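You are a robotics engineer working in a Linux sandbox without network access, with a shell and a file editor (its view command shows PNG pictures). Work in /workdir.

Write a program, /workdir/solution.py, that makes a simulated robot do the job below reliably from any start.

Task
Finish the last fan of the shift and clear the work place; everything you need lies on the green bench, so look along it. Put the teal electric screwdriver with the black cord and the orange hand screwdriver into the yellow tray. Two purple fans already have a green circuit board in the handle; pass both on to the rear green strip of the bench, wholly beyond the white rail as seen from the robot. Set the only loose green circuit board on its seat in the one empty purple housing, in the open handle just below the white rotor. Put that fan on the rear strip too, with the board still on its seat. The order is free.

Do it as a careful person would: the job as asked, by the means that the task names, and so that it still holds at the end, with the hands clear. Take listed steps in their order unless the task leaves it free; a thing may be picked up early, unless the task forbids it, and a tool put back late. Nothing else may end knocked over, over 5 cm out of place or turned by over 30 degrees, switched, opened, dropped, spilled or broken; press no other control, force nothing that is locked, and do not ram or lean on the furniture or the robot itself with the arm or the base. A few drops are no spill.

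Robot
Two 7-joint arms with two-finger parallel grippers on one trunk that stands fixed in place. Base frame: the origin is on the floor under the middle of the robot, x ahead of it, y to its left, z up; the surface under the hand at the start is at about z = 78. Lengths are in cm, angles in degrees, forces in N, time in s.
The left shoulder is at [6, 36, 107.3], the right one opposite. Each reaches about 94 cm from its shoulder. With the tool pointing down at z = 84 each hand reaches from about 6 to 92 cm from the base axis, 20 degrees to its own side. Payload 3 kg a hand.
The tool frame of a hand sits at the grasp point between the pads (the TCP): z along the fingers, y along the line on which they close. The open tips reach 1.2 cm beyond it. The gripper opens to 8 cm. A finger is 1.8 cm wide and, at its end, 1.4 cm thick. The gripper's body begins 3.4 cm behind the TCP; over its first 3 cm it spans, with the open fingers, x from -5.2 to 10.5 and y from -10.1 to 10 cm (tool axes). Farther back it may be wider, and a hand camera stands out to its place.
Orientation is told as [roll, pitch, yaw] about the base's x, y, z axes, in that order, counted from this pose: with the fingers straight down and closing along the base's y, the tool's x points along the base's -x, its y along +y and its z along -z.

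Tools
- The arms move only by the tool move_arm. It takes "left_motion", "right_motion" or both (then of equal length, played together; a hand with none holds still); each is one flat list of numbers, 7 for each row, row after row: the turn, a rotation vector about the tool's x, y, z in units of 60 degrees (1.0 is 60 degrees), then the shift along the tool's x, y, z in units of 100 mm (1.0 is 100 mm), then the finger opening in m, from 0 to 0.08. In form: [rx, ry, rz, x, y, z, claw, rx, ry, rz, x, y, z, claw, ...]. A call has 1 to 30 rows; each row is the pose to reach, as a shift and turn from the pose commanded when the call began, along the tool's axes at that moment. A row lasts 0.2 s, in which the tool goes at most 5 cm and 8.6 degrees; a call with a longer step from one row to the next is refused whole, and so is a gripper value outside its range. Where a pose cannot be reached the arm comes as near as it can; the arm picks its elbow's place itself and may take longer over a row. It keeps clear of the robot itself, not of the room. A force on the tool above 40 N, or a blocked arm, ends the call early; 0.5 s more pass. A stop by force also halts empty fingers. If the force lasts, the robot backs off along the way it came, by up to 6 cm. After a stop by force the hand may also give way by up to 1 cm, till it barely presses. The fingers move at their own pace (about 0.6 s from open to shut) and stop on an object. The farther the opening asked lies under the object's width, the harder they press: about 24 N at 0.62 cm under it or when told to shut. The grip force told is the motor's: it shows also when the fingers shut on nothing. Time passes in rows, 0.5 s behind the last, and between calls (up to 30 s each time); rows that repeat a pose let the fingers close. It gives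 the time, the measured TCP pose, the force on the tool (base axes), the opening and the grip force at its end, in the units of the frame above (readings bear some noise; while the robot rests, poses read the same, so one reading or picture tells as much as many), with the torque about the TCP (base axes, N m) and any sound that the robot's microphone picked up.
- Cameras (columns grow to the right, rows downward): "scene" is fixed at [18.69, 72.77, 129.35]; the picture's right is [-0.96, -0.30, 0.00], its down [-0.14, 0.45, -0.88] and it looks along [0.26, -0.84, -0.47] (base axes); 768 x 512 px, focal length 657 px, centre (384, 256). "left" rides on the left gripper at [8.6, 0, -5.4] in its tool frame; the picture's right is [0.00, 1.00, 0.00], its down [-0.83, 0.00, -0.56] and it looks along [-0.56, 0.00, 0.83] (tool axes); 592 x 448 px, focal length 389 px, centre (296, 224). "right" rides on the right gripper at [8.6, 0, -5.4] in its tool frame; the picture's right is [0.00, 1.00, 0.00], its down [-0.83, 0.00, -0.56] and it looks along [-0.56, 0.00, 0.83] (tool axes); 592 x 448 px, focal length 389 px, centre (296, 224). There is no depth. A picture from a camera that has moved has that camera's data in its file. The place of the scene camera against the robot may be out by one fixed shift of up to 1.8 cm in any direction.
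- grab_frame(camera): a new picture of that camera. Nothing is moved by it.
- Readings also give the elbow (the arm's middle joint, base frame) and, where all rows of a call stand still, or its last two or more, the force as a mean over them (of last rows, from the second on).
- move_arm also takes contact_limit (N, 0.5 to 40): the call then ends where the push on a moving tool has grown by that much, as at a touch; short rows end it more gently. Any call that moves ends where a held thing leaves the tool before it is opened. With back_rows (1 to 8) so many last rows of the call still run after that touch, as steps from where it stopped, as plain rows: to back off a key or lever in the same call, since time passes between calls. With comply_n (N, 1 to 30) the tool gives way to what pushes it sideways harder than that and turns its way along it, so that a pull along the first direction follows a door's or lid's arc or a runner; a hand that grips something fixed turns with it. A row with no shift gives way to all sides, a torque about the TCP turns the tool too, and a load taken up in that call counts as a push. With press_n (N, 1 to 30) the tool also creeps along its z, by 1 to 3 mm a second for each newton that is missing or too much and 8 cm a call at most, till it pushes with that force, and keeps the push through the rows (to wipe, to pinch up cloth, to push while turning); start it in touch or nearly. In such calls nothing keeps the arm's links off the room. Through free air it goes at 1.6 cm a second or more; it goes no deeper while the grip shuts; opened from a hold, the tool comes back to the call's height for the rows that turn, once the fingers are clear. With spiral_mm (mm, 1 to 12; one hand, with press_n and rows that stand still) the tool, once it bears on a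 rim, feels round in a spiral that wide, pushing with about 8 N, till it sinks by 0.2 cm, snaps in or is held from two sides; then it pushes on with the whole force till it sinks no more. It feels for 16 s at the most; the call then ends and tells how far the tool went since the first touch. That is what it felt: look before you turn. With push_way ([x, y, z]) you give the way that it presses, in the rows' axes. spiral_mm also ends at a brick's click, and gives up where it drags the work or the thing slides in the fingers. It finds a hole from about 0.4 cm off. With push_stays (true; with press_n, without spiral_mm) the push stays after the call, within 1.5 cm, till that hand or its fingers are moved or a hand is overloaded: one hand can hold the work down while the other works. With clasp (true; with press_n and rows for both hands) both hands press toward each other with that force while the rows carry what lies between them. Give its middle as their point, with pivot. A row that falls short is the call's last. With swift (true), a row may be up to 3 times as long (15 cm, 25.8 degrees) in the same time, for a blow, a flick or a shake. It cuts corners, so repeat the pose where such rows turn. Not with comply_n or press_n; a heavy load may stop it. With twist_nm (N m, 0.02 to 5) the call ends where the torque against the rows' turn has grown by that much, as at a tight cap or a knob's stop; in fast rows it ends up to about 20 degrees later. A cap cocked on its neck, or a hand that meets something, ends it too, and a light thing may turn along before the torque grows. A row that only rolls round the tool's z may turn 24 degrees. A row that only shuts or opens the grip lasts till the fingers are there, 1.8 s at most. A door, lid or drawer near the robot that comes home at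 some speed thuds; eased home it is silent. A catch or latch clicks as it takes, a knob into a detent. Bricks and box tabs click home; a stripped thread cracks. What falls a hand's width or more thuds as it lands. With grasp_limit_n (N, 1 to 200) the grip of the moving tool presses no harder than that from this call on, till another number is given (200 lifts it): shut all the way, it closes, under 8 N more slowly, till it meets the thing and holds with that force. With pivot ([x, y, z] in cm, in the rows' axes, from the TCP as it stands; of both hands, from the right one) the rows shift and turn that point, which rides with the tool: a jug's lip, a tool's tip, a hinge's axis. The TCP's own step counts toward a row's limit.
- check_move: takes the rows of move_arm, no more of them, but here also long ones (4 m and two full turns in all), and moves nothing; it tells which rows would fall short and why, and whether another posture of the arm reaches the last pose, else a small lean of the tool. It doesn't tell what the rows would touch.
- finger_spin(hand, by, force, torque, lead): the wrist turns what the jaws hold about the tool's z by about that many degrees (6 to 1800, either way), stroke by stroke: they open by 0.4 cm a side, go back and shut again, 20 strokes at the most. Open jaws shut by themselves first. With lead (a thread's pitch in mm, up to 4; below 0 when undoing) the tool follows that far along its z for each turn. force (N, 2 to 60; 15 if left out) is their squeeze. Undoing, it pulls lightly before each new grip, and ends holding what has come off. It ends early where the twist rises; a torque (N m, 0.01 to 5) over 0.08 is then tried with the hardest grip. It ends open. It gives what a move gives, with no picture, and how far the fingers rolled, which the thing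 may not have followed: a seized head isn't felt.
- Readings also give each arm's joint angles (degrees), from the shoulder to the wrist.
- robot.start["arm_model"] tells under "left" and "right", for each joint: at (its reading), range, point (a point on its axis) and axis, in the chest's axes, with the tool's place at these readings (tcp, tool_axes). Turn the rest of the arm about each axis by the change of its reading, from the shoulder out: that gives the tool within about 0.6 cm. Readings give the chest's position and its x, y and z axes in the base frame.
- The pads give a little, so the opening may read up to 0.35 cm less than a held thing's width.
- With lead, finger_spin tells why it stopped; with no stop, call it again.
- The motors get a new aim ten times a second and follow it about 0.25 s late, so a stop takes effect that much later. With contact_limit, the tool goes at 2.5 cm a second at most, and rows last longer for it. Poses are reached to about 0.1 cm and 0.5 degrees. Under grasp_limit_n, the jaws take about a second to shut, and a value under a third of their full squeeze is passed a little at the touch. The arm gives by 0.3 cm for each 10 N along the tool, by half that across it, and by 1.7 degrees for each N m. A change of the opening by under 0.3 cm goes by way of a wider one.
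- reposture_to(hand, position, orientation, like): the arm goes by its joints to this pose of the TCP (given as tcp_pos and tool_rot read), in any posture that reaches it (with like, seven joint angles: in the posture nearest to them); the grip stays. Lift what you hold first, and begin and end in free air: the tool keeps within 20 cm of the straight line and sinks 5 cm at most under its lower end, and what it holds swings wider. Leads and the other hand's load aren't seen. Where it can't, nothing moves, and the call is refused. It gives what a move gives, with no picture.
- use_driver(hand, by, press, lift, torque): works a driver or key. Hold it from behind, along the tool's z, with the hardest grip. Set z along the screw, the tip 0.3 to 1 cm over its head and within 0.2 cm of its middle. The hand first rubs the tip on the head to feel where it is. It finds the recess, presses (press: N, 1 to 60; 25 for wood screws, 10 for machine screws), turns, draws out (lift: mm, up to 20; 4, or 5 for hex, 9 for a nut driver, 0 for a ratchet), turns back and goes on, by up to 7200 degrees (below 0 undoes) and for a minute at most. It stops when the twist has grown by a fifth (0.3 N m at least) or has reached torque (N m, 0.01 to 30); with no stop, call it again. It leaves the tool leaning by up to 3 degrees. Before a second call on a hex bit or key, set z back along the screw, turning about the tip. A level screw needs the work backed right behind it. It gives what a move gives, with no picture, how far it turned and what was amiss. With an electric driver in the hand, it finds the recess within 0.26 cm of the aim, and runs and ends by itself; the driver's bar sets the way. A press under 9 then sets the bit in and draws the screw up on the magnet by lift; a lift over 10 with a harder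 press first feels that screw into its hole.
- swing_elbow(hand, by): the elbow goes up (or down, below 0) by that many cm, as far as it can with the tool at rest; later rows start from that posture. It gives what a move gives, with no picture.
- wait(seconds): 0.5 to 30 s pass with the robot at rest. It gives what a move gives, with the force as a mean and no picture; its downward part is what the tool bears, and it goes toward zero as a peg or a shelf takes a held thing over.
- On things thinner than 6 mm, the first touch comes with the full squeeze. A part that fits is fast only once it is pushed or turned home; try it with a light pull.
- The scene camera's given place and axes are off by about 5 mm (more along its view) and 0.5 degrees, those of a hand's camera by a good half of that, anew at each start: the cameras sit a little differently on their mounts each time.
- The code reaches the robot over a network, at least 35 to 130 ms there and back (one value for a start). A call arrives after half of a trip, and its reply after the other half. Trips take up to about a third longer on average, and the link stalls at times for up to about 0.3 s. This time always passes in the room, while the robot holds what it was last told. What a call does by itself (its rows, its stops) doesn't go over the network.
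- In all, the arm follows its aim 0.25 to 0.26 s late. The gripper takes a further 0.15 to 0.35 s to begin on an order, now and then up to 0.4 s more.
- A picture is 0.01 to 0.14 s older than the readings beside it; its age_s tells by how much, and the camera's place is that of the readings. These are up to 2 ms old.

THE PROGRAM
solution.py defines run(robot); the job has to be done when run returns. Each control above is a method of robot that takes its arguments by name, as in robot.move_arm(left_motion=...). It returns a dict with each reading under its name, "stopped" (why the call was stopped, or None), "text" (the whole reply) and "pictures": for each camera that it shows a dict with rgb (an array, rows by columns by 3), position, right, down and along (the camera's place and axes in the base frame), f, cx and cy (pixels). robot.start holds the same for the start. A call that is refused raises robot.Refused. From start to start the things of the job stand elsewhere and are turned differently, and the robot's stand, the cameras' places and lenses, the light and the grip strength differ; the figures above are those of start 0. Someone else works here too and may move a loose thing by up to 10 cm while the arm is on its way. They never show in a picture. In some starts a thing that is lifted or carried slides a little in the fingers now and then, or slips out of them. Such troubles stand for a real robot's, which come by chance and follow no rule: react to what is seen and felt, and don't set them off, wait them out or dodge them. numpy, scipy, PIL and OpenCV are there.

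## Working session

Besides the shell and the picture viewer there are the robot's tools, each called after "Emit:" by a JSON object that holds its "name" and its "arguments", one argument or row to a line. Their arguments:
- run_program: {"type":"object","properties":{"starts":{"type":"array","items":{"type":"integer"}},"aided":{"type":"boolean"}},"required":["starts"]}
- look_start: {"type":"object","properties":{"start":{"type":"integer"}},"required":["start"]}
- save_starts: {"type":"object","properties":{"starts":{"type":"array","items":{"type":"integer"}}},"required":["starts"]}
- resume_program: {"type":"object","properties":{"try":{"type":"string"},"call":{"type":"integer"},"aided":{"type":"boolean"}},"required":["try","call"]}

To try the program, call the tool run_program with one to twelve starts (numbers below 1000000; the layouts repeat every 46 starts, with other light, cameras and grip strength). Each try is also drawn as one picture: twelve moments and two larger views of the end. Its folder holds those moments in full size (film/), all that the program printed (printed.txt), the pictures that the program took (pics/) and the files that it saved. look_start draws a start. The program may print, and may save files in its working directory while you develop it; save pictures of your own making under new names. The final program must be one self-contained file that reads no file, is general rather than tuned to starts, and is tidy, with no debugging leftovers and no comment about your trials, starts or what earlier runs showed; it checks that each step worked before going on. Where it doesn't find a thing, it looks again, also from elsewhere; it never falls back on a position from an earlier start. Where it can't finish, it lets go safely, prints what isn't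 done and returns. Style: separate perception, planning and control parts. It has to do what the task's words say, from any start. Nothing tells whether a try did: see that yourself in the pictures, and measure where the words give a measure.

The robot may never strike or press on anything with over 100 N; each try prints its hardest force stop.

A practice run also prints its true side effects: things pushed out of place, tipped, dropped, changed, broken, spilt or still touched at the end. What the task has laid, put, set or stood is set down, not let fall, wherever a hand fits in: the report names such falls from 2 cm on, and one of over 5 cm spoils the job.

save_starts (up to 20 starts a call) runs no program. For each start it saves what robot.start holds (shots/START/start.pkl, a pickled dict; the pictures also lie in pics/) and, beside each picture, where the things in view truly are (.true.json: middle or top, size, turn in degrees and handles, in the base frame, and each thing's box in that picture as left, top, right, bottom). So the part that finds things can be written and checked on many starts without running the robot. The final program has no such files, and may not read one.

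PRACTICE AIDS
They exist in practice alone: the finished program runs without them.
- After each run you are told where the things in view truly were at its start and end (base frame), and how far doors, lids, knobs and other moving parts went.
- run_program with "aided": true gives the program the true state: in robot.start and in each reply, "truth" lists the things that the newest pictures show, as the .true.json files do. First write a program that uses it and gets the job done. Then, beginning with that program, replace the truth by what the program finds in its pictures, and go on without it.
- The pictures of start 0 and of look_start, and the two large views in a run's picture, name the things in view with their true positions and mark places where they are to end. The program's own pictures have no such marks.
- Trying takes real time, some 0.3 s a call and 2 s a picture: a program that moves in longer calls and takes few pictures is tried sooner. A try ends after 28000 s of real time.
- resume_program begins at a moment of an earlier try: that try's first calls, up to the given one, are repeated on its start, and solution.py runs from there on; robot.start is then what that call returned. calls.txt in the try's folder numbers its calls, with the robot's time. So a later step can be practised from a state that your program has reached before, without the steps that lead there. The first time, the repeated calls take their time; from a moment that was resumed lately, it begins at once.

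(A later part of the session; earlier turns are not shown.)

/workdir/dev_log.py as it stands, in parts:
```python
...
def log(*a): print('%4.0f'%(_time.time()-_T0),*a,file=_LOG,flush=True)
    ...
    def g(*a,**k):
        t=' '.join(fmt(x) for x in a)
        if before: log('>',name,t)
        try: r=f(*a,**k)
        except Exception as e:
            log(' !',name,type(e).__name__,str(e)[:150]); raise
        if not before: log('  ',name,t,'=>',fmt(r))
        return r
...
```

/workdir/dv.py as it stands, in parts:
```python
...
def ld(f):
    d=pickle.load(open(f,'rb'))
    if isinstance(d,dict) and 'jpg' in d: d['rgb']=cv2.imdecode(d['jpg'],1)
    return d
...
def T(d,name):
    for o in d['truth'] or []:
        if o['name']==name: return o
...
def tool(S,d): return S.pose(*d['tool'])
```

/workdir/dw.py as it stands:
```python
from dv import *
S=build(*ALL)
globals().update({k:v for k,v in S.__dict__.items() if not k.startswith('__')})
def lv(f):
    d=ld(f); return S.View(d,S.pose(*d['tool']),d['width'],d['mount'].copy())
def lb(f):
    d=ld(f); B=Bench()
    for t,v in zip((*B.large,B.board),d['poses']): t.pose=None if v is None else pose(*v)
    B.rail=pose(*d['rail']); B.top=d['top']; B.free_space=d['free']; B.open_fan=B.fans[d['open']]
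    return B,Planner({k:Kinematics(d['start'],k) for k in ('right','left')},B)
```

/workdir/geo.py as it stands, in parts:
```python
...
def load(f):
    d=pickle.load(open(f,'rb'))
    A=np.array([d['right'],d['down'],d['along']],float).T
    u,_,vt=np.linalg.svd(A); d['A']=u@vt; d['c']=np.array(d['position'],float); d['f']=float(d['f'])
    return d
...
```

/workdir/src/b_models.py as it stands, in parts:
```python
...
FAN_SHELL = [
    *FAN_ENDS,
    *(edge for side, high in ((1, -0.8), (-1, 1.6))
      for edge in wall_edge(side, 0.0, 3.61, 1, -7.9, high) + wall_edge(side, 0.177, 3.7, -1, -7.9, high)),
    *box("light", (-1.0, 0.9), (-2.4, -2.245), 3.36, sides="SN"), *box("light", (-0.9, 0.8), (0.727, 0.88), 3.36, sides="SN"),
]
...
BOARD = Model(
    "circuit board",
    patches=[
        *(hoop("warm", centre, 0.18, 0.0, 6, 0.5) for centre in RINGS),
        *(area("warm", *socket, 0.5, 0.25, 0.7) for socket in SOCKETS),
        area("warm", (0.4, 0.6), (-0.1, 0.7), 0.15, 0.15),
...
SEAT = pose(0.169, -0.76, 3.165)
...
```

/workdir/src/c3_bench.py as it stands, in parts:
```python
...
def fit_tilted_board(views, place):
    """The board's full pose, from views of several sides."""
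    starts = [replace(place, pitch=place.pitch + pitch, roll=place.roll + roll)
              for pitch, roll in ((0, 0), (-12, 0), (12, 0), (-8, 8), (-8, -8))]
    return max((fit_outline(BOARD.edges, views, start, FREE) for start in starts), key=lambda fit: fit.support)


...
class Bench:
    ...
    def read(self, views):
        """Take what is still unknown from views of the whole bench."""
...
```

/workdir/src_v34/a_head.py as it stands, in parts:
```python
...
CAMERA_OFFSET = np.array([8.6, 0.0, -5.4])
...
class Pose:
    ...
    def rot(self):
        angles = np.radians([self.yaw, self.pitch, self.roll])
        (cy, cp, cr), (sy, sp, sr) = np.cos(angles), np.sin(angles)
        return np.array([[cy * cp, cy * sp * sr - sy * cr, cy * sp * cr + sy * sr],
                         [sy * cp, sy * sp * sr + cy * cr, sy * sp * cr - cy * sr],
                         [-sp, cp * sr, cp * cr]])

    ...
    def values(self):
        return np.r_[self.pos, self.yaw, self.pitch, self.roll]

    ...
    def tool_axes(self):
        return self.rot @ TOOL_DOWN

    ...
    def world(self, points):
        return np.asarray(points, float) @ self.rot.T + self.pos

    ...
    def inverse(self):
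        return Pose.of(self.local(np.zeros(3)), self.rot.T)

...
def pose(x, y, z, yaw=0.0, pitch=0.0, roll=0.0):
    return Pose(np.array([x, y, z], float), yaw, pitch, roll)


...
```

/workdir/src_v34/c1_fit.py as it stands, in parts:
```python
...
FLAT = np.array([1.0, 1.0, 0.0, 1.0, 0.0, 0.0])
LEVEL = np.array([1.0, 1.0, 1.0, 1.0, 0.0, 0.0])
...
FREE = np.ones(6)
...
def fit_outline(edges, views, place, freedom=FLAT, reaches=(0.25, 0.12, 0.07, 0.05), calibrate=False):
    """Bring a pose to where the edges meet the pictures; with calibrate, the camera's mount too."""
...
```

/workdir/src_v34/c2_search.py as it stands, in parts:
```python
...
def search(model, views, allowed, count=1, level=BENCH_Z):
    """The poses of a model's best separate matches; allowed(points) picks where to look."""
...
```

View /workdir/v/a.png

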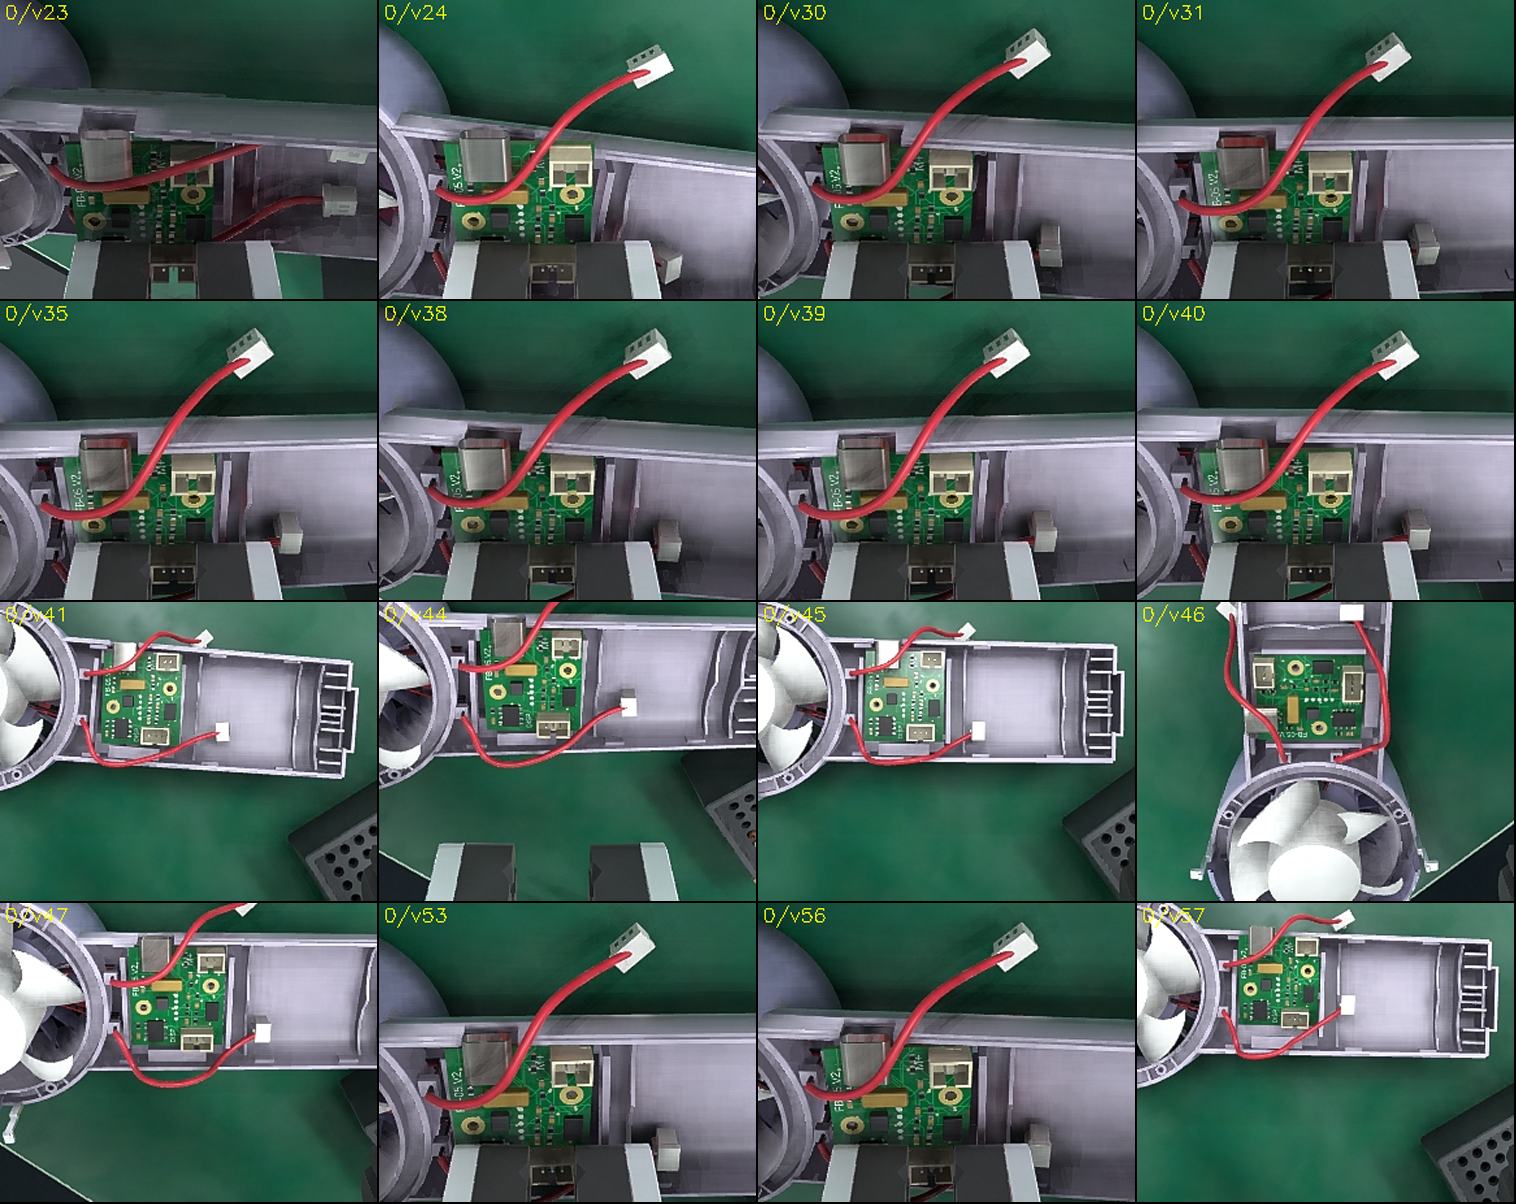

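```bash
cd /workdir; cat > t54.py <<'E'
from dw import *
import sys,glob
for d in sys.argv[1:]:
    L=open(f'{d}/log.txt').read().split('\n')
    for i,l in enumerate(L):
        m=re.search(r'fit_tilted_board \[(v\d+) (v\d+) (v\d+)\] \((.*?)\|(.*?)\)',l)
        if not m or 'seated' not in L[i+1]: continue
        b=pose(*map(float,(m[4]+' '+m[5]).split()))
        if b.pos[2]<80: continue
        k=[x for x in L[:i] if 'board_on_fan' in x][-1]
        mm=re.search(r'(v\d+) fan\((.*?)\|(.*?)\)',k); F=pose(*map(float,(mm[2]+' '+mm[3]).split()))
        vs=[lv(f'{d}/{m[j]}.pkl') for j in (1,2,3)]
        ff=fit_outline(FAN_SHELL,vs,F,LEVEL); F=ff.pose
        out=[]
        for st in (b,F@SEAT):
            f=fit_outline(BOARD.edges,vs,st,FREE); r=SEAT.inverse()@F.inverse()@f.pose
            out.append('%.2f (%5.2f %5.2f %5.2f|%4.1f %4.1f %4.1f)'%(f.support,*r.values))
        f=fit_outline(BOARD.edges,vs,F@SEAT,FLAT); 
        print(d[5:],m[1],'fan %.2f z %.2f'%(ff.support,F.pos[2]),*out,'flat %.2f'%f.support,[ld(f'{d}/{m[j]}.pkl')['side'][0] for j in (1,2,3)],L[i+1].split()[2])
E
python t54.py runs/035_start* runs/034_start* runs/033_start*
```

```text
035_start0 v41 fan 0.89 z 78.02 0.81 ( 0.02 -0.13  0.23| 2.3  1.0 -5.6) 0.81 ( 0.02 -0.13  0.23| 2.3  1.1 -5.5) flat 0.69 ['l', 'l', 'l'] False
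035_start0 v45 fan 0.72 z 78.02 0.71 (-0.02  0.00  0.09|-0.2  6.7  0.5) 0.71 (-0.02  0.00  0.08|-0.2  6.6  0.5) flat 0.66 ['l', 'l', 'l'] False
035_start0 v57 fan 0.80 z 78.00 0.73 ( 0.24 -0.03  0.21| 0.1 -12.6  0.2) 0.73 ( 0.24 -0.03  0.21| 0.0 -12.5  0.2) flat 0.52 ['l', 'l', 'l'] False
035_start1 v45 fan 0.95 z 78.02 0.87 (-0.04  0.03  0.05| 0.1  0.7  0.5) 0.87 (-0.04  0.03  0.05| 0.1  0.7  0.5) flat 0.83 ['r', 'r', 'r'] True
035_start10 v51 fan 0.97 z 78.01 0.91 (-0.04 -0.07  0.06| 0.4  1.2  0.5) 0.91 (-0.04 -0.07  0.06| 0.4  1.1  0.5) flat 0.88 ['r', 'r', 'r'] True
035_start12 v56 fan 0.85 z 77.99 0.77 (-0.04  0.01  0.01| 0.0  1.4  0.3) 0.77 (-0.04  0.01  0.01| 0.1  1.4  0.3) flat 0.77 ['r', 'r', 'r'] True
035_start13 v48 fan 0.69 z 78.04 0.76 (-0.36 -0.32  0.38|-2.9  6.0 -6.6) 0.32 (-0.03 -0.01 -0.11|-2.5  5.5  1.1) flat 0.23 ['l', 'l', 'l'] False
035_start14 v35 fan 0.88 z 77.94 0.82 (-0.04 -0.08 -0.03| 0.0  2.0 -0.1) 0.82 (-0.04 -0.08 -0.03| 0.0  2.0 -0.1) flat 0.80 ['l', 'l', 'l'] True
035_start2 v45 fan 0.96 z 77.99 0.90 (-0.04 -0.02  0.04|-0.7  0.9  0.5) 0.90 (-0.04 -0.02  0.04|-0.7  0.9  0.5) flat 0.89 ['l', 'l', 'l'] True
035_start4 v48 fan 0.88 z 78.02 0.89 (-0.01  0.19  0.27|-2.0 -1.2  6.9) 0.89 (-0.01  0.19  0.27|-1.9 -1.1  6.9) flat 0.58 ['r', 'r', 'r'] False
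035_start4 v61 fan 0.91 z 77.98 0.86 (-0.03  0.05  0.04|-0.0  0.8  0.6) 0.86 (-0.03  0.05  0.04|-0.0  0.8  0.6) flat 0.84 ['r', 'r', 'r'] True
035_start5 v34 fan 0.93 z 78.00 0.80 (-0.30  0.00  0.50|-1.2 18.5  7.2) 0.24 (-0.02  0.02  0.06|-2.4 -6.8  2.9) flat 0.19 ['r', 'r', 'r'] False
035_start7 v39 fan 0.95 z 78.02 0.90 (-0.03 -0.03  0.05| 0.5  0.8  0.1) 0.90 (-0.03 -0.03  0.05| 0.5  0.8  0.1) flat 0.89 ['l', 'l', 'l'] True
034_start11 v46 fan 0.97 z 77.99 0.88 (-0.03 -0.00  0.03|-0.2  0.9  0.4) 0.88 (-0.03 -0.00  0.03|-0.2  0.9  0.4) flat 0.88 ['r', 'r', 'r'] True
034_start11 v64 fan 0.66 z 78.10 0.60 ( 0.01  0.01  0.13|-1.0  2.4  1.1) 0.72 ( 0.07 -0.00  0.25|-0.4  1.0 -0.1) flat 0.65 ['l', 'l', 'l'] True
034_start12 v37 fan 0.85 z 77.97 0.81 ( 0.36 -0.07  0.41|14.7 -5.9 -7.0) 0.30 ( 0.04  0.06 -0.06|-1.1 -2.9 -5.4) flat 0.22 ['r', 'r', 'r'] False
034_start12 v41 fan 0.89 z 78.01 0.85 ( 0.34 -0.11  0.42|12.1 -6.1 -7.3) 0.25 ( 0.07  0.02 -0.05| 2.6 -6.1  3.9) flat 0.24 ['r', 'r', 'r'] False
034_start12 v45 fan 0.88 z 77.98 0.82 ( 0.32 -0.10  0.42|11.2 -5.8 -7.3) 0.32 ( 0.15 -0.02  0.03| 2.7 -7.0 -0.4) flat 0.29 ['r', 'r', 'r'] False
034_start12 v49 fan 0.82 z 77.99 0.73 ( 0.50 -0.12  0.41|22.9 -5.5 -7.1) 0.29 (-0.05  0.02 -0.07|-2.7  1.6  2.7) flat 0.24 ['r', 'r', 'r'] False
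034_start12 v70 fan 0.88 z 78.01 0.79 (-0.38 -1.38  0.59|-19.7  0.9 -4.5) 0.32 ( 0.00 -0.05  0.10|-1.1  2.5 -4.9) flat 0.30 ['r', 'r', 'r'] False
034_start12 v103 fan 0.95 z 78.01 0.91 (-0.02 -0.06  0.33| 0.2 -4.0 -3.2) 0.91 (-0.02 -0.06  0.33| 0.2 -3.9 -3.2) flat 0.51 ['r', 'r', 'r'] False
034_start12 v123 fan 0.82 z 78.03 0.83 ( 1.44  1.40  0.89|-0.3 -11.8  2.8) 0.31 ( 0.02 -0.02  0.10| 0.9  7.8  6.4) flat 0.26 ['l', 'l', 'l'] False
034_start3 v54 fan 0.96 z 78.00 0.88 (-0.02  0.03  0.05| 0.1  1.1  0.4) 0.88 (-0.02  0.03  0.05| 0.1  1.1  0.4) flat 0.87 ['r', 'r', 'r'] True
034_start3 v75 fan 0.88 z 78.02 0.84 (-0.03  0.05  0.02|-0.0  2.0 -0.3) 0.84 (-0.03  0.05  0.02|-0.0  2.0 -0.3) flat 0.85 ['l', 'l', 'l'] True
034_start6 v41 fan 0.92 z 77.99 0.82 (-0.06 -0.03  0.00| 0.4  1.4  0.2) 0.82 (-0.06 -0.03  0.00| 0.4  1.4  0.2) flat 0.80 ['r', 'r', 'r'] True
034_start6 v67 fan 0.87 z 77.99 0.74 (-0.02  0.05  0.04|-0.1  1.1  0.5) 0.73 (-0.02  0.05  0.04|-0.1  1.2  0.5) flat 0.67 ['l', 'l', 'l'] True
034_start8 v34 fan 0.97 z 77.99 0.87 (-0.05  0.06  0.03| 0.1  0.4  0.2) 0.87 (-0.05  0.06  0.03| 0.1  0.4  0.2) flat 0.88 ['l', 'l', 'l'] True
034_start8 v55 fan 0.93 z 78.05 0.90 (-0.03  0.08  0.08| 0.1  0.1  0.2) 0.90 (-0.03  0.08  0.08| 0.1  0.1  0.1) flat 0.86 ['l', 'r', 'r'] True
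034_start9 v48 fan 0.94 z 78.01 0.85 (-0.07 -0.02  0.00| 1.0  0.9  0.4) 0.85 (-0.07 -0.02  0.00| 1.0  0.9  0.4) flat 0.85 ['r', 'r', 'r'] True
034_start9 v76 fan 0.90 z 78.05 0.87 (-0.05 -0.01  0.05| 1.0 -0.1 -0.4) 0.87 (-0.05 -0.01  0.05| 1.0 -0.1 -0.4) flat 0.87 ['l', 'l', 'l'] True
```

```bash
cd /workdir; cat > t55.py <<'E'
from dw import *
import sys,glob
def rep(d,ns,F):
    for n in ns:
        v=lv(f'runs/{d}/v{n}.pkl')
        f=fit_outline(FAN_SHELL,[v],F,LEVEL); g=fit_outline(BOARD.edges,[v],f.pose@SEAT,LEVEL)
        dd=ld(f'runs/{d}/v{n}.pkl')
        print(d,n,'%.2f'%f.support,(F.inverse()@f.pose).values.round(2),'board %.2f'%g.support,(SEAT.inverse()@f.pose.inverse()@g.pose).values.round(2),np.round(dd['tool'],1))
rep('035_start0',(41,42,43),pose(35.65,-0.56,78,43.5))
rep('035_start0',(45,46,47),pose(35.61,-0.62,78,42.9))
rep('035_start0',(57,58,59),pose(35.96,-0.45,78,47.7))
E
python t55.py; grep -n "" runs/035_start0/calls.txt | sed -n '1,5p;/grab/p' | cut -c1-160 | tail -25
```

```text
035_start0 41 0.95 [ 0.    0.   -0.02  0.04 -0.    0.  ] board 0.92 [ 0.02 -0.13  0.15  2.66 -0.    0.  ] [ 3.460e+01 -4.900e+00  8.970e+01 -1.321e+02  3.450e+01  1.000e-01]
035_start0 42 0.93 [ 0.02 -0.06  0.    0.1  -0.    0.  ] board 0.74 [ 0.02 -0.06  0.09  2.79 -0.    0.  ] [ 3.550e+01 -1.000e-01  8.820e+01  1.335e+02  9.200e+00 -2.000e-01]
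035_start0 43 0.94 [-0.02 -0.02  0.02  0.17 -0.    0.  ] board 0.82 [ 0.05 -0.12  0.26  0.65 -0.    0.  ] [  35.5   -2.    88.3 -136.5    9.1   -0.2]
035_start0 45 0.95 [ 0.    0.   -0.04  0.01 -0.    0.  ] board 0.91 [-0.02 -0.01  0.1   0.08 -0.    0.  ] [  33.9   -4.7   89.7 -136.2   34.3    0. ]
035_start0 46 0.97 [ 0.05 -0.02 -0.07  0.08 -0.    0.  ] board 0.92 [-0.02 -0.03  0.09  0.04 -0.    0.  ] [ 3.540e+01 -2.000e-01  8.810e+01  1.329e+02  9.200e+00  1.000e-01]
035_start0 47 0.96 [-0.04  0.    0.04  0.16 -0.    0.  ] board 0.88 [-0.02  0.    0.04  0.08 -0.    0.  ] [ 3.520e+01 -2.000e+00  8.800e+01 -1.371e+02  9.200e+00  1.000e-01]
035_start0 57 0.96 [-0.   -0.01 -0.01 -0.   -0.    0.  ] board 0.82 [ 0.23 -0.03  0.12  0.1  -0.    0.  ] [  34.6   -5.    89.7 -130.7   34.1    0.2]
035_start0 58 0.96 [-0.09  0.01  0.03  0.04 -0.    0.  ] board 0.67 [ 0.23  0.1  -0.08 -0.2  -0.    0.  ] [ 3.590e+01  2.000e-01  8.820e+01  1.374e+02  9.300e+00 -1.000e-01]
035_start0 59 0.97 [ 0.03  0.    0.01  0.11 -0.    0.  ] board 0.59 [ 0.21 -0.03  0.09 -0.66 -0.    0.  ] [ 3.590e+01 -1.600e+00  8.800e+01 -1.324e+02  9.200e+00 -1.000e-01]
139:139 209.9 s grab_frame
142:142 212.3 s grab_frame
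144:144 214.3 s grab_frame
152:152 222.8 s grab_frame
156:156 227.8 s grab_frame
160:160 234.9 s grab_frame
162:162 240.1 s grab_frame
164:164 243.9 s grab_frame
166:166 246.6 s grab_frame
175:175 261.2 s grab_frame
177:177 266.4 s grab_frame
179:179 270.3 s grab_frame
181:181 272.8 s grab_frame
190:190 284.9 s grab_frame
206:206 304.4 s grab_frame
209:209 307.0 s grab_frame
213:213 311.2 s grab_frame
219:219 318.1 s grab_frame
223:223 322.1 s grab_frame
227:227 326.2 s grab_frame
231:231 329.7 s grab_frame
242:242 345.4 s grab_frame
244:244 350.5 s grab_frame
246:246 354.5 s grab_frame
248:248 356.7 s grab_frame
```

```bash
cd /workdir; cat > t56.py <<'E'
from dw import *
import sys,glob,copy
def anchored(v,F,fr=LEVEL):
    f=fit_outline(FAN_SHELL,[v],F,fr); T=F@f.pose.inverse(); w=copy.copy(v)
    w.told_position=T.world(v.told_position); w.told_axes=T.rot@v.told_axes
    return w
for d in sys.argv[1:]:
    L=open(f'{d}/log.txt').read().split('\n')
    for i,l in enumerate(L):
        m=re.search(r'fit_tilted_board \[(v\d+) (v\d+) (v\d+)\] \((.*?)\|(.*?)\)',l)
        if not m or 'seated' not in L[i+1]: continue
        b=pose(*map(float,(m[4]+' '+m[5]).split()))
        if b.pos[2]<80: continue
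        k=[x for x in L[:i] if 'board_on_fan' in x][-1]
        mm=re.search(r'(v\d+) fan\((.*?)\|(.*?)\)',k); F=pose(*map(float,(mm[2]+' '+mm[3]).split()))
        vs=[lv(f'{d}/{m[j]}.pkl') for j in (1,2,3)]
        ff=fit_outline(FAN_SHELL,vs,F,LEVEL); F=ff.pose
        out=[]
        for ws in (vs,[anchored(v,F) for v in vs],[anchored(v,F,FREE) for v in vs]):
            f=fit_tilted_board(ws,b); r=SEAT.inverse()@F.inverse()@f.pose
            out.append('%.2f (%5.2f %5.2f %5.2f|%4.1f %4.1f %4.1f)'%(f.support,*r.values))
        print('%-12s'%d[5:],m[1],*out,L[i+1].split()[2])
E
python t56.py runs/035_start* runs/034_start* runs/031_start*
```

```text
035_start0   v41 0.82 ( 0.02 -0.13  0.22| 2.2  1.6 -5.6) 0.92 ( 0.02 -0.14  0.20| 2.4  1.0 -5.6) 0.92 ( 0.02 -0.13  0.19| 2.4  1.0 -5.6) False
035_start0   v45 0.74 (-0.00  0.00  0.15|-0.0  0.2  0.4) 0.90 (-0.02 -0.00  0.04| 0.1  0.8  0.4) 0.90 (-0.02 -0.00  0.04| 0.0  0.8  0.4) False
035_start0   v57 0.74 ( 0.24 -0.03  0.21| 0.1 -12.8  0.2) 0.92 ( 0.25 -0.03  0.24| 0.1 -12.8  0.4) 0.92 ( 0.25 -0.03  0.23| 0.1 -12.8  0.5) False
035_start1   v45 0.87 (-0.04  0.03  0.05| 0.1  0.7  0.5) 0.87 (-0.04  0.03  0.04| 0.1  0.5  0.6) 0.87 (-0.04  0.03  0.04| 0.1  0.4  0.6) True
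035_start10  v51 0.91 (-0.04 -0.07  0.06| 0.4  1.2  0.5) 0.89 (-0.04 -0.06  0.04| 0.5  0.9  0.5) 0.89 (-0.04 -0.06  0.04| 0.5  0.8  0.3) True
035_start12  v56 0.77 (-0.04  0.01  0.01| 0.0  1.4  0.3) 0.89 (-0.02  0.01  0.04|-0.0  1.0  0.1) 0.89 (-0.02  0.00  0.04|-0.0  0.9  0.2) True
035_start13  v48 0.76 (-0.36 -0.32  0.38|-2.9  6.0 -6.6) 0.89 (-0.38 -0.32  0.35|-2.9  5.7 -6.1) 0.89 (-0.38 -0.32  0.35|-2.9  5.6 -6.0) False
035_start14  v35 0.82 (-0.04 -0.08 -0.03| 0.0  1.9 -0.2) 0.87 (-0.03 -0.08  0.03| 0.1  1.1  0.4) 0.87 (-0.03 -0.08  0.04| 0.1  1.1  0.4) True
035_start2   v45 0.90 (-0.04 -0.02  0.04|-0.7  1.0  0.5) 0.91 (-0.04 -0.02  0.04|-0.6  0.8  0.3) 0.91 (-0.04 -0.02  0.04|-0.6  0.7  0.3) True
035_start4   v48 0.89 (-0.01  0.19  0.27|-2.0 -1.3  7.0) 0.90 (-0.01  0.19  0.27|-2.0 -1.0  6.8) 0.90 (-0.01  0.19  0.27|-2.0 -1.2  6.7) False
035_start4   v61 0.87 (-0.03  0.04  0.04|-0.0  0.6  0.5) 0.88 (-0.04  0.06  0.04| 0.0  1.1  0.3) 0.88 (-0.04  0.06  0.04| 0.0  1.0  0.1) True
035_start5   v34 0.82 (-0.30  0.00  0.50|-1.1 19.3  7.2) 0.85 (-0.29  0.01  0.53|-1.2 19.1  6.8) 0.86 (-0.29 -0.00  0.54|-1.1 18.9  7.0) False
035_start7   v39 0.90 (-0.03 -0.03  0.05| 0.5  0.8  0.1) 0.92 (-0.04 -0.03  0.03| 0.6  0.7  0.2) 0.92 (-0.04 -0.03  0.03| 0.6  0.8  0.4) True
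034_start11  v46 0.88 (-0.03 -0.00  0.03|-0.2  0.9  0.4) 0.89 (-0.03 -0.01  0.04|-0.3  0.8  0.2) 0.89 (-0.03 -0.00  0.04|-0.3  0.7  0.2) True
034_start11  v64 0.67 (-0.04  0.01  0.02|-0.8  2.8  1.3) 0.90 (-0.04  0.00  0.03|-0.5  1.5  0.3) 0.90 (-0.04 -0.00  0.04|-0.4  0.9  0.2) True
034_start12  v37 0.81 ( 0.36 -0.07  0.41|14.7 -5.9 -7.0) 0.85 ( 0.37 -0.08  0.42|14.7 -6.2 -7.3) 0.85 ( 0.37 -0.08  0.43|14.7 -6.3 -7.3) False
034_start12  v41 0.86 ( 0.34 -0.11  0.42|12.1 -6.2 -7.3) 0.85 ( 0.34 -0.11  0.42|12.2 -6.1 -7.4) 0.86 ( 0.34 -0.11  0.42|12.1 -6.2 -7.3) False
034_start12  v45 0.82 ( 0.32 -0.10  0.42|11.2 -6.0 -7.4) 0.84 ( 0.32 -0.09  0.41|11.2 -6.1 -7.0) 0.85 ( 0.32 -0.10  0.42|11.2 -6.1 -6.9) False
034_start12  v49 0.74 ( 0.50 -0.13  0.39|22.7 -4.7 -6.9) 0.84 ( 0.51 -0.12  0.43|23.1 -5.9 -7.0) 0.84 ( 0.51 -0.13  0.43|23.1 -5.9 -6.9) False
034_start12  v70 0.80 (-0.38 -1.38  0.59|-19.7  1.0 -4.5) 0.85 (-0.39 -1.36  0.55|-19.7  0.9 -4.3) 0.85 (-0.39 -1.37  0.56|-19.8  0.8 -4.1) False
034_start12  v103 0.91 (-0.02 -0.06  0.33| 0.2 -4.0 -3.2) 0.90 (-0.01 -0.06  0.34| 0.1 -4.0 -3.2) 0.90 (-0.01 -0.07  0.34| 0.1 -4.0 -3.1) False
034_start12  v123 0.83 ( 1.44  1.40  0.89|-0.3 -11.7  2.8) 0.86 ( 1.44  1.40  0.87|-0.3 -11.1  2.8) 0.86 ( 1.44  1.40  0.87|-0.3 -11.1  2.8) False
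034_start3   v54 0.88 (-0.02  0.03  0.05| 0.1  1.1  0.4) 0.88 (-0.02  0.04  0.04| 0.1  1.1  0.5) 0.88 (-0.02  0.04  0.03| 0.1  1.1  0.5) True
034_start3   v75 0.84 (-0.03  0.05  0.02|-0.0  2.1 -0.3) 0.88 (-0.02  0.06  0.04| 0.0  1.5  0.1) 0.88 (-0.02  0.06  0.04| 0.0  1.5 -0.1) True
034_start6   v41 0.82 (-0.06 -0.03  0.00| 0.4  1.4  0.2) 0.83 (-0.06 -0.04  0.03| 0.4  1.6  0.2) 0.83 (-0.05 -0.04  0.04| 0.4  1.3  0.2) True
034_start6   v67 0.74 (-0.02  0.05  0.05|-0.1  1.4  0.4) 0.86 (-0.02  0.05  0.03| 0.0  0.4  0.4) 0.86 (-0.02  0.05  0.03|-0.0  0.4  0.4) True
034_start8   v34 0.88 (-0.05  0.06  0.03| 0.1  0.5  0.2) 0.87 (-0.05  0.06  0.03| 0.1  0.6  0.2) 0.87 (-0.05  0.06  0.03| 0.1  0.7  0.2) True
034_start8   v55 0.90 (-0.03  0.08  0.08| 0.1  0.0  0.2) 0.91 (-0.04  0.07  0.05| 0.1  0.7  0.2) 0.91 (-0.04  0.07  0.05| 0.1  0.8  0.1) True
034_start9   v48 0.85 (-0.07 -0.02  0.00| 1.0  0.9  0.4) 0.87 (-0.07 -0.02  0.03| 0.9  1.0  0.2) 0.87 (-0.07 -0.02  0.03| 0.9  0.9  0.3) True
034_start9   v76 0.87 (-0.05 -0.01  0.05| 1.0 -0.1 -0.4) 0.88 (-0.05 -0.02  0.02| 1.0 -0.5 -0.3) 0.87 (-0.05 -0.02  0.02| 1.0 -0.3 -0.4) True
031_start10  v35 0.88 (-0.04 -0.01  0.05| 0.6  0.7  0.4) 0.86 (-0.04 -0.01  0.03| 0.7  0.8  0.4) 0.86 (-0.04 -0.01  0.03| 0.7  0.7  0.3) True
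031_start12  v36 0.70 (-0.03 -0.07  0.04|-0.1  3.9 -0.9) 0.84 (-0.02 -0.06  0.04| 0.1  0.9 -0.0) 0.84 (-0.03 -0.06  0.04| 0.0  0.9  0.1) False
031_start12  v40 0.85 (-0.04 -0.06  0.04| 0.4  0.9  0.3) 0.86 (-0.05 -0.06  0.04| 0.5  0.9 -0.0) 0.86 (-0.05 -0.06  0.04| 0.5  1.0  0.0) True
031_start13  v39 0.87 (-0.02 -0.07  0.03| 0.2 -0.2  0.1) 0.87 (-0.02 -0.07  0.02| 0.2 -0.2  0.1) 0.87 (-0.02 -0.07  0.02| 0.2 -0.1  0.1) True
031_start4   v36 0.89 (-0.02  0.01  0.03| 0.1  1.2  0.3) 0.89 (-0.02  0.01  0.04| 0.1  1.2  0.1) 0.89 (-0.02  0.01  0.04| 0.1  1.0  0.1) True
031_start5   v49 0.81 (-0.03 -0.04  0.02| 0.1  0.5  0.4) 0.87 (-0.03 -0.04  0.03| 0.0  0.4  0.3) 0.87 (-0.03 -0.05  0.03| 0.0  0.3  0.4) True
```

```bash
cd /workdir; cat > t57.py <<'E'
from dw import *
for d,ns in (('035_start0',range(11,62)),):
    for n in ns:
        try: dd=ld(f'runs/{d}/v{n}.pkl')
        except: continue
        v=lv(f'runs/{d}/v{n}.pkl')
        A=np.array([[0,1,0],[-0.8269,0,-0.5624],[-0.5624,0,0.8269]]).T
        r=Rotation.from_matrix((v.tool.tool_axes@A).T@v.told_axes).as_rotvec(degrees=True)
        print(n,dd['position'],(dd['position']-v.told_position).round(3),r.round(2))
E
python t57.py | head -60; python - <<'E'
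import pickle
s=pickle.load(open('/workdir/shots/0/start.pkl','rb')) if __import__('os').path.exists('/workdir/shots/0/start.pkl') else None
if s: print(s.keys()); print({k:v for k,v in s['pictures']['left'].items() if k!='rgb'}); print(s['left_tcp_pos'],s['left_tool_rot'])
E
```

```text
11 [37.63 -1.29 99.09] [ 0.043 -0.152  0.02 ] [ 0.12  0.05 -0.04]
12 [ 56.05 -17.95  94.88] [ 0.079 -0.166 -0.061] [-0.02 -0.   -0.03]
13 [36.87 -0.34 97.05] [0.036 0.032 0.08 ] [-0.05  0.01 -0.1 ]
14 [42.46 -3.95 95.53] [0.045 0.012 0.078] [-0.05  0.13 -0.08]
15 [36.89 -0.34 96.95] [0.031 0.029 0.067] [ 0.07  0.04 -0.05]
16 [31.21  3.57 95.57] [-0.033  0.008  0.055] [ 0.04  0.03 -0.16]
17 [ 56.01 -17.93  94.96] [0.012 0.025 0.06 ] [ 0.04  0.01 -0.12]
18 [ 49.14 -14.25  90.01] [-0.029  0.073  0.065] [-0.02 -0.05 -0.11]
19 [ 49.7  -22.37  90.06] [0.018 0.053 0.045] [ 0.06  0.04 -0.07]
20 [ 48.14 -20.96  89.64] [-0.025  0.035  0.038] [ 0.07  0.05 -0.07]
21 [43.06  5.92 87.89] [0.025 0.059 0.053] [-0.1   0.04 -0.05]
22 [43.15  5.68 86.3 ] [0.053 0.061 0.07 ] [-0.08  0.04  0.  ]
23 [43.35  6.13 86.95] [-0.013  0.035  0.084] [0.02 0.12 0.12]
24 [41.07  4.76 90.03] [0.056 0.019 0.066] [-0.07 -0.02 -0.09]
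25 [41.49  3.84 90.08] [0.012 0.04  0.076] [-0.01  0.02 -0.09]
26 [41.92  4.09 89.46] [0.031 0.037 0.079] [-0.07  0.02 -0.04]
27 [41.59  3.48 89.94] [0.04  0.058 0.085] [-0.04  0.   -0.04]
28 [42.11  3.79 89.28] [0.005 0.051 0.082] [-0.04  0.04 -0.09]
29 [41.69  3.21 89.84] [0.031 0.023 0.092] [-0.01  0.05 -0.06]
30 [43.23  2.97 88.47] [0.023 0.043 0.066] [-0.02  0.09 -0.1 ]
31 [42.14  3.59 88.69] [0.038 0.034 0.093] [-0.06 -0.02 -0.06]
32 [42.2   3.89 88.71] [0.033 0.042 0.036] [-0.07 -0.   -0.07]
33 [42.21  3.8  88.79] [0.044 0.03  0.053] [-0.03  0.05 -0.04]
34 [43.17  3.48 88.09] [0.008 0.029 0.093] [-0.03  0.   -0.11]
35 [42.2   3.95 88.36] [0.028 0.    0.088] [-0.05  0.02 -0.04]
36 [42.01  4.13 88.65] [0.011 0.023 0.062] [-0.05  0.04 -0.08]
37 [42.14  4.11 88.77] [0.052 0.043 0.083] [-0.1   0.04 -0.03]
38 [43.    3.74 88.15] [0.055 0.014 0.093] [ 0.    0.02 -0.02]
39 [41.99  4.26 88.37] [0.017 0.032 0.082] [-0.02  0.05 -0.03]
40 [41.89  4.3  88.8 ] [0.044 0.042 0.088] [-0.02  0.02 -0.06]
41 [37.26 -1.85 99.1 ] [-0.004  0.044  0.079] [-0.11 -0.05 -0.  ]
42 [40.7  -5.61 95.01] [-0.056  0.035  0.075] [0.   0.11 0.01]
43 [41.13  3.37 95.07] [0.047 0.106 0.048] [-0.07 -0.03 -0.07]
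44 [40.59  4.16 94.03] [0.027 0.051 0.083] [-0.08  0.01 -0.09]
45 [36.92 -1.85 99.13] [0.049 0.009 0.113] [-0.04  0.04  0.02]
46 [40.59 -5.8  94.94] [ 0.002 -0.03   0.144] [ 0.04  0.03 -0.  ]
47 [40.82  3.27 94.77] [0.08  0.052 0.064] [-0.09 -0.03 -0.06]
48 [41.3   2.74 94.08] [0.079 0.045 0.067] [-0.05  0.07 -0.04]
49 [41.71  3.07 89.33] [-0.013  0.017  0.075] [-0.03  0.03 -0.11]
50 [41.31  2.55 90.26] [0.034 0.024 0.067] [-0.    0.02 -0.1 ]
51 [41.74  3.2  89.65] [0.046 0.023 0.077] [-0.04  0.02 -0.12]
52 [42.67  2.66 89.06] [-0.01   0.009  0.093] [-0.01  0.04 -0.12]
53 [41.8   3.24 89.24] [0.018 0.036 0.1  ] [-0.03  0.02 -0.03]
54 [41.29  3.75 89.72] [0.015 0.052 0.058] [-0.09  0.01 -0.07]
55 [42.47  3.19 88.91] [0.046 0.048 0.064] [-0.11  0.03 -0.1 ]
56 [42.57  3.39 89.03] [ 0.076 -0.002  0.098] [-0.12  0.07 -0.05]
57 [37.31 -1.78 99.09] [0.015 0.064 0.087] [-0.05  0.01 -0.05]
58 [41.62 -4.9  95.  ] [0.122 0.061 0.061] [-0.    0.19 -0.12]
59 [41.08  4.05 94.84] [0.011 0.025 0.084] [-0.08  0.01 -0.09]
60 [39.68  1.31 95.37] [0.079 0.037 0.066] [-0.11 -0.03 -0.04]
dict_keys(['stopped', 'text', 'clock', 'left_tcp_pos', 'left_tool_rot', 'left_wrist_force', 'left_ft_torque', 'left_gripper_width', 'left_grip_force', 'left_joint angles', 'left_elbow', 'right_tcp_pos', 'right_tool_rot', 'right_wrist_force', 'right_ft_torque', 'right_gripper_width', 'right_grip_force', 'right_joint angles', 'right_elbow', 'chest position', 'chest axes', 'pictures', 'arm_model'])
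{'position': array([ 46.32,  19.34, 112.19]), 'right': array([-5.e-04,  1.e+00, -5.e-04]), 'down': array([8.274e-01, 8.000e-04, 5.616e-01]), 'along': array([ 5.616e-01, -1.000e-04, -8.274e-01]), 'f': 389.3, 'cx': 296.0, 'cy': 224.0, 'age_s': 0.027}
[54.92, 19.31, 106.72] [0.0, 0.0, 0.0]
```

```bash
cd /workdir; cat > t58.py <<'E'
from dw import *
import sys,glob,copy,os
for d in sys.argv[1:]:
    off={}
    for f in glob.glob(f'{d}/v*.pkl'):
        dd=ld(f); t=pose(*dd['tool']); A=np.array([dd[k] for k in ('right','down','along')]).T
        off.setdefault(dd['side'],[]).append((dd['position']-(t.pos+t.tool_axes@CAMERA_OFFSET))@A)
    print(d,{k:(np.median(v,0).round(3).tolist(),np.std(v,0).round(3).tolist()) for k,v in off.items()})
    def fresh(f):
        dd=ld(f); v=lv(f); v.told_position=dd['position']-v.told_axes@np.median(off[dd['side']],0); return v
    L=open(f'{d}/log.txt').read().split('\n')
    for i,l in enumerate(L):
        m=re.search(r'fit_tilted_board \[(v\d+) (v\d+) (v\d+)\] \((.*?)\|(.*?)\)',l)
        if not m: continue
        b=pose(*map(float,(m[4]+' '+m[5]).split()))
        out=[]
        for g in (lv,fresh):
            vs=[g(f'{d}/{m[j]}.pkl') for j in (1,2,3)]
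            f=fit_tilted_board(vs,b); out.append('%.2f (%5.2f %5.2f %5.2f|%4.1f %4.1f %4.1f)'%(f.support,*f.pose.values))
        print('   ',m[1],*out)
E
python t58.py runs/035_start{0,5,12,13,14} runs/034_start11
```

```text
runs/035_start0 {'left': ([-0.005, 0.005, -0.086], [0.031, 0.035, 0.023]), 'right': ([-0.148, -0.046, 0.004], [0.114, 0.049, 0.039])}
    v17 0.96 (56.40 -17.79 78.45|-155.2 12.6  0.2) 0.91 (56.41 -17.75 78.46|-155.2 12.6  0.1)
    v41 0.82 (36.42 -1.09 81.40|45.9  1.6 -5.6) 0.91 (36.40 -1.04 81.31|45.9  1.5 -5.6)
    v45 0.74 (36.25 -1.07 81.34|43.0  0.2  0.4) 0.89 (36.27 -1.07 81.24|43.0  0.8  0.4)
    v57 0.74 (36.82 -0.67 81.38|47.8 -12.8  0.2) 0.90 (36.85 -0.64 81.43|47.9 -12.8  0.3)
runs/035_start5 {'right': ([0.046, -0.154, -0.023], [0.085, 0.099, 0.067]), 'left': ([-0.055, 0.045, -0.064], [0.026, 0.021, 0.014])}
    v20 0.42 (60.17 -7.79 78.31|-172.7  9.4 -0.1) 0.44 (60.16 -7.90 78.41|-172.9 11.3 -0.6)
    v27 0.86 (63.01 -14.65 78.42|181.0 12.3  0.3) 0.69 (62.97 -14.75 78.58|181.0 12.9 -1.0)
    v34 0.82 (45.98  8.13 81.66|-134.8 19.3  7.2) 0.68 (45.94  8.10 81.76|-134.7 21.9  5.8)
runs/035_start12 {'right': ([0.13, -0.017, -0.001], [0.098, 0.074, 0.041]), 'left': ([-0.04, -0.007, -0.105], [0.01, 0.038, 0.019])}
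    v20 0.90 (51.76 -11.95 78.47|-172.3 12.6  0.4) 0.61 (51.67 -12.04 78.47|-172.9 14.2  0.7)
    v26 0.93 (51.80 -11.93 78.39|-172.0 12.5  0.4) 0.55 (51.67 -12.03 78.51|-173.0 16.6  0.7)
    v56 0.77 (28.68  3.48 81.16|-84.5  1.4  0.3) 0.65 (28.66  3.48 81.15|-84.7  0.5  0.0)
runs/035_start13 {'left': ([-0.007, 0.015, -0.059], [0.023, 0.04, 0.02]), 'right': ([0.072, 0.059, 0.007], [0.1, 0.077, 0.033])}
    v20 0.75 (49.44 -7.89 78.47|91.3 13.5  0.2) 0.86 (49.40 -7.89 78.44|91.0 12.9 -0.1)
    v28 0.91 (51.39 -13.42 78.39|107.8  8.7  3.9) 0.85 (51.41 -13.38 78.44|108.1  9.7  3.6)
    v48 0.76 (32.80  3.20 81.59|-28.4  6.0 -6.6) 0.89 (32.83  3.20 81.50|-28.5  5.7 -6.3)
runs/035_start14 {'left': ([0.008, 0.018, -0.07], [0.028, 0.028, 0.02]), 'right': ([-0.033, -0.104, -0.001], [0.07, 0.084, 0.049])}
    v20 0.81 (52.15 -0.72 78.38|67.6 11.5  0.2) 0.79 (52.14 -0.70 78.43|68.0 12.9  0.5)
    v35 0.82 (34.88 -1.52 81.08|-52.8  1.9 -0.2) 0.83 (34.90 -1.56 81.15|-52.7  1.3  0.8)
runs/034_start11 {'right': ([-0.009, -0.087, -0.037], [0.066, 0.068, 0.044]), 'left': ([-0.003, -0.009, -0.071], [0.031, 0.03, 0.032])}
    v26 0.97 (41.77 22.59 78.45|-96.5 12.9  0.8) 0.77 (41.75 22.54 78.36|-96.6 12.8 -0.5)
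    v46 0.88 (44.83 28.15 81.18|-80.1  0.9  0.4) 0.82 (44.83 28.06 81.34|-80.3  0.8  0.1)
    v64 0.67 (76.21 20.08 81.29|-91.4  2.8  1.3) 0.70 (76.20 20.01 81.45|-91.1  1.1 -0.9)
```

```bash
cd /workdir; sed -i 's/@CAMERA_OFFSET))@A)/@CAMERA_OFFSET)))/; s/v.told_axes@np.median/np.median/' t58.py; python t58.py runs/035_start{0,5,12,13,14} runs/034_start{11,3,6}
```

```text
runs/035_start0 {'left': ([0.028, 0.035, 0.077], [0.032, 0.025, 0.022]), 'right': ([0.034, -0.152, 0.005], [0.026, 0.015, 0.039])}
    v17 0.96 (56.40 -17.79 78.45|-155.2 12.6  0.2) 0.90 (56.38 -17.79 78.39|-155.3 12.8 -0.1)
    v41 0.82 (36.42 -1.09 81.40|45.9  1.6 -5.6) 0.91 (36.37 -1.07 81.25|45.9  1.3 -5.3)
    v45 0.74 (36.25 -1.07 81.34|43.0  0.2  0.4) 0.89 (36.25 -1.11 81.18|43.0  1.2  0.5)
    v57 0.74 (36.82 -0.67 81.38|47.8 -12.8  0.2) 0.90 (36.82 -0.67 81.37|47.9 -12.2  0.4)
runs/035_start5 {'right': ([-0.166, -0.071, -0.016], [0.023, 0.022, 0.027]), 'left': ([0.011, -0.054, 0.085], [0.011, 0.026, 0.018])}
    v20 0.42 (60.17 -7.79 78.31|-172.7  9.4 -0.1) 0.40 (60.16 -7.80 78.31|-172.9 10.2 -1.2)
    v27 0.86 (63.01 -14.65 78.42|181.0 12.3  0.3) 0.84 (63.02 -14.64 78.40|181.1 12.5  0.5)
    v34 0.82 (45.98  8.13 81.66|-134.8 19.3  7.2) 0.80 (45.98  8.13 81.60|-134.8 19.4  7.1)
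runs/035_start12 {'right': ([-0.152, 0.003, -0.004], [0.028, 0.023, 0.029]), 'left': ([-0.036, -0.041, 0.114], [0.015, 0.01, 0.025])}
    v20 0.90 (51.76 -11.95 78.47|-172.3 12.6  0.4) 0.94 (51.77 -11.93 78.38|-172.3 12.5  0.5)
    v26 0.93 (51.80 -11.93 78.39|-172.0 12.5  0.4) 0.92 (51.76 -11.91 78.37|-172.1 12.7  0.5)
    v56 0.77 (28.68  3.48 81.16|-84.5  1.4  0.3) 0.89 (28.68  3.45 81.14|-84.7  1.1  0.3)
runs/035_start13 {'left': ([0.008, 0.013, 0.061], [0.027, 0.03, 0.025]), 'right': ([0.109, -0.076, 0.004], [0.031, 0.021, 0.025])}
    v20 0.75 (49.44 -7.89 78.47|91.3 13.5  0.2) 0.87 (49.39 -7.90 78.40|91.1 13.0  0.1)
    v28 0.91 (51.39 -13.42 78.39|107.8  8.7  3.9) 0.90 (51.39 -13.40 78.40|108.0  9.5  3.6)
    v48 0.76 (32.80  3.20 81.59|-28.4  6.0 -6.6) 0.89 (32.82  3.20 81.47|-28.5  5.7 -6.1)
runs/035_start14 {'left': ([-0.002, -0.027, 0.068], [0.026, 0.03, 0.016]), 'right': ([-0.049, 0.11, -0.002], [0.015, 0.039, 0.043])}
    v20 0.81 (52.15 -0.72 78.38|67.6 11.5  0.2) 0.84 (52.15 -0.68 78.39|67.9 12.6  0.5)
    v35 0.82 (34.88 -1.52 81.08|-52.8  1.9 -0.2) 0.85 (34.89 -1.53 81.12|-52.7  1.0  1.0)
runs/034_start11 {'right': ([0.017, -0.12, 0.005], [0.032, 0.029, 0.025]), 'left': ([0.014, 0.026, 0.068], [0.023, 0.031, 0.033])}
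    v26 0.97 (41.77 22.59 78.45|-96.5 12.9  0.8) 0.71 (41.80 22.58 78.36|-96.4 12.6 -0.2)
    v46 0.88 (44.83 28.15 81.18|-80.1  0.9  0.4) 0.84 (44.83 28.16 81.14|-80.1  1.0  0.5)
    v64 0.67 (76.21 20.08 81.29|-91.4  2.8  1.3) 0.72 (76.20 19.98 81.36|-91.0  2.1  0.7)
runs/034_start3 {'right': ([0.052, 0.135, -0.003], [0.022, 0.021, 0.018]), 'left': ([-0.011, -0.003, 0.083], [0.021, 0.022, 0.018])}
    v23 0.94 (53.71  0.70 78.41|171.1 13.0  0.7) 0.94 (53.71  0.72 78.39|171.0 13.1  0.5)
    v34 0.97 (53.15  1.13 78.41|173.9  8.9  3.6) 0.97 (53.15  1.13 78.37|173.9  9.0  3.6)
    v54 0.88 (34.17  1.24 81.22|-71.2  1.1  0.4) 0.86 (34.18  1.24 81.12|-71.2  1.3  0.7)
    v75 0.84 (80.59 -0.47 81.21|-59.9  2.1 -0.3) 0.88 (80.58 -0.48 81.16|-59.9  1.9 -0.3)
runs/034_start6 {'right': ([0.109, 0.079, 0.003], [0.024, 0.019, 0.019]), 'left': ([-0.027, 0.004, 0.079], [0.019, 0.02, 0.017])}
    v26 0.96 (46.61 10.38 78.40|-76.8 12.6  0.3) 0.96 (46.64 10.38 78.37|-76.9 13.0  0.4)
    v41 0.82 (38.34  4.54 81.16|-177.1  1.4  0.2) 0.82 (38.34  4.57 81.16|-177.2  1.6  0.5)
    v67 0.74 (76.59  2.66 81.20|-179.2  1.4  0.4) 0.65 (76.65  2.66 81.12|-179.3  1.2  0.4)
```

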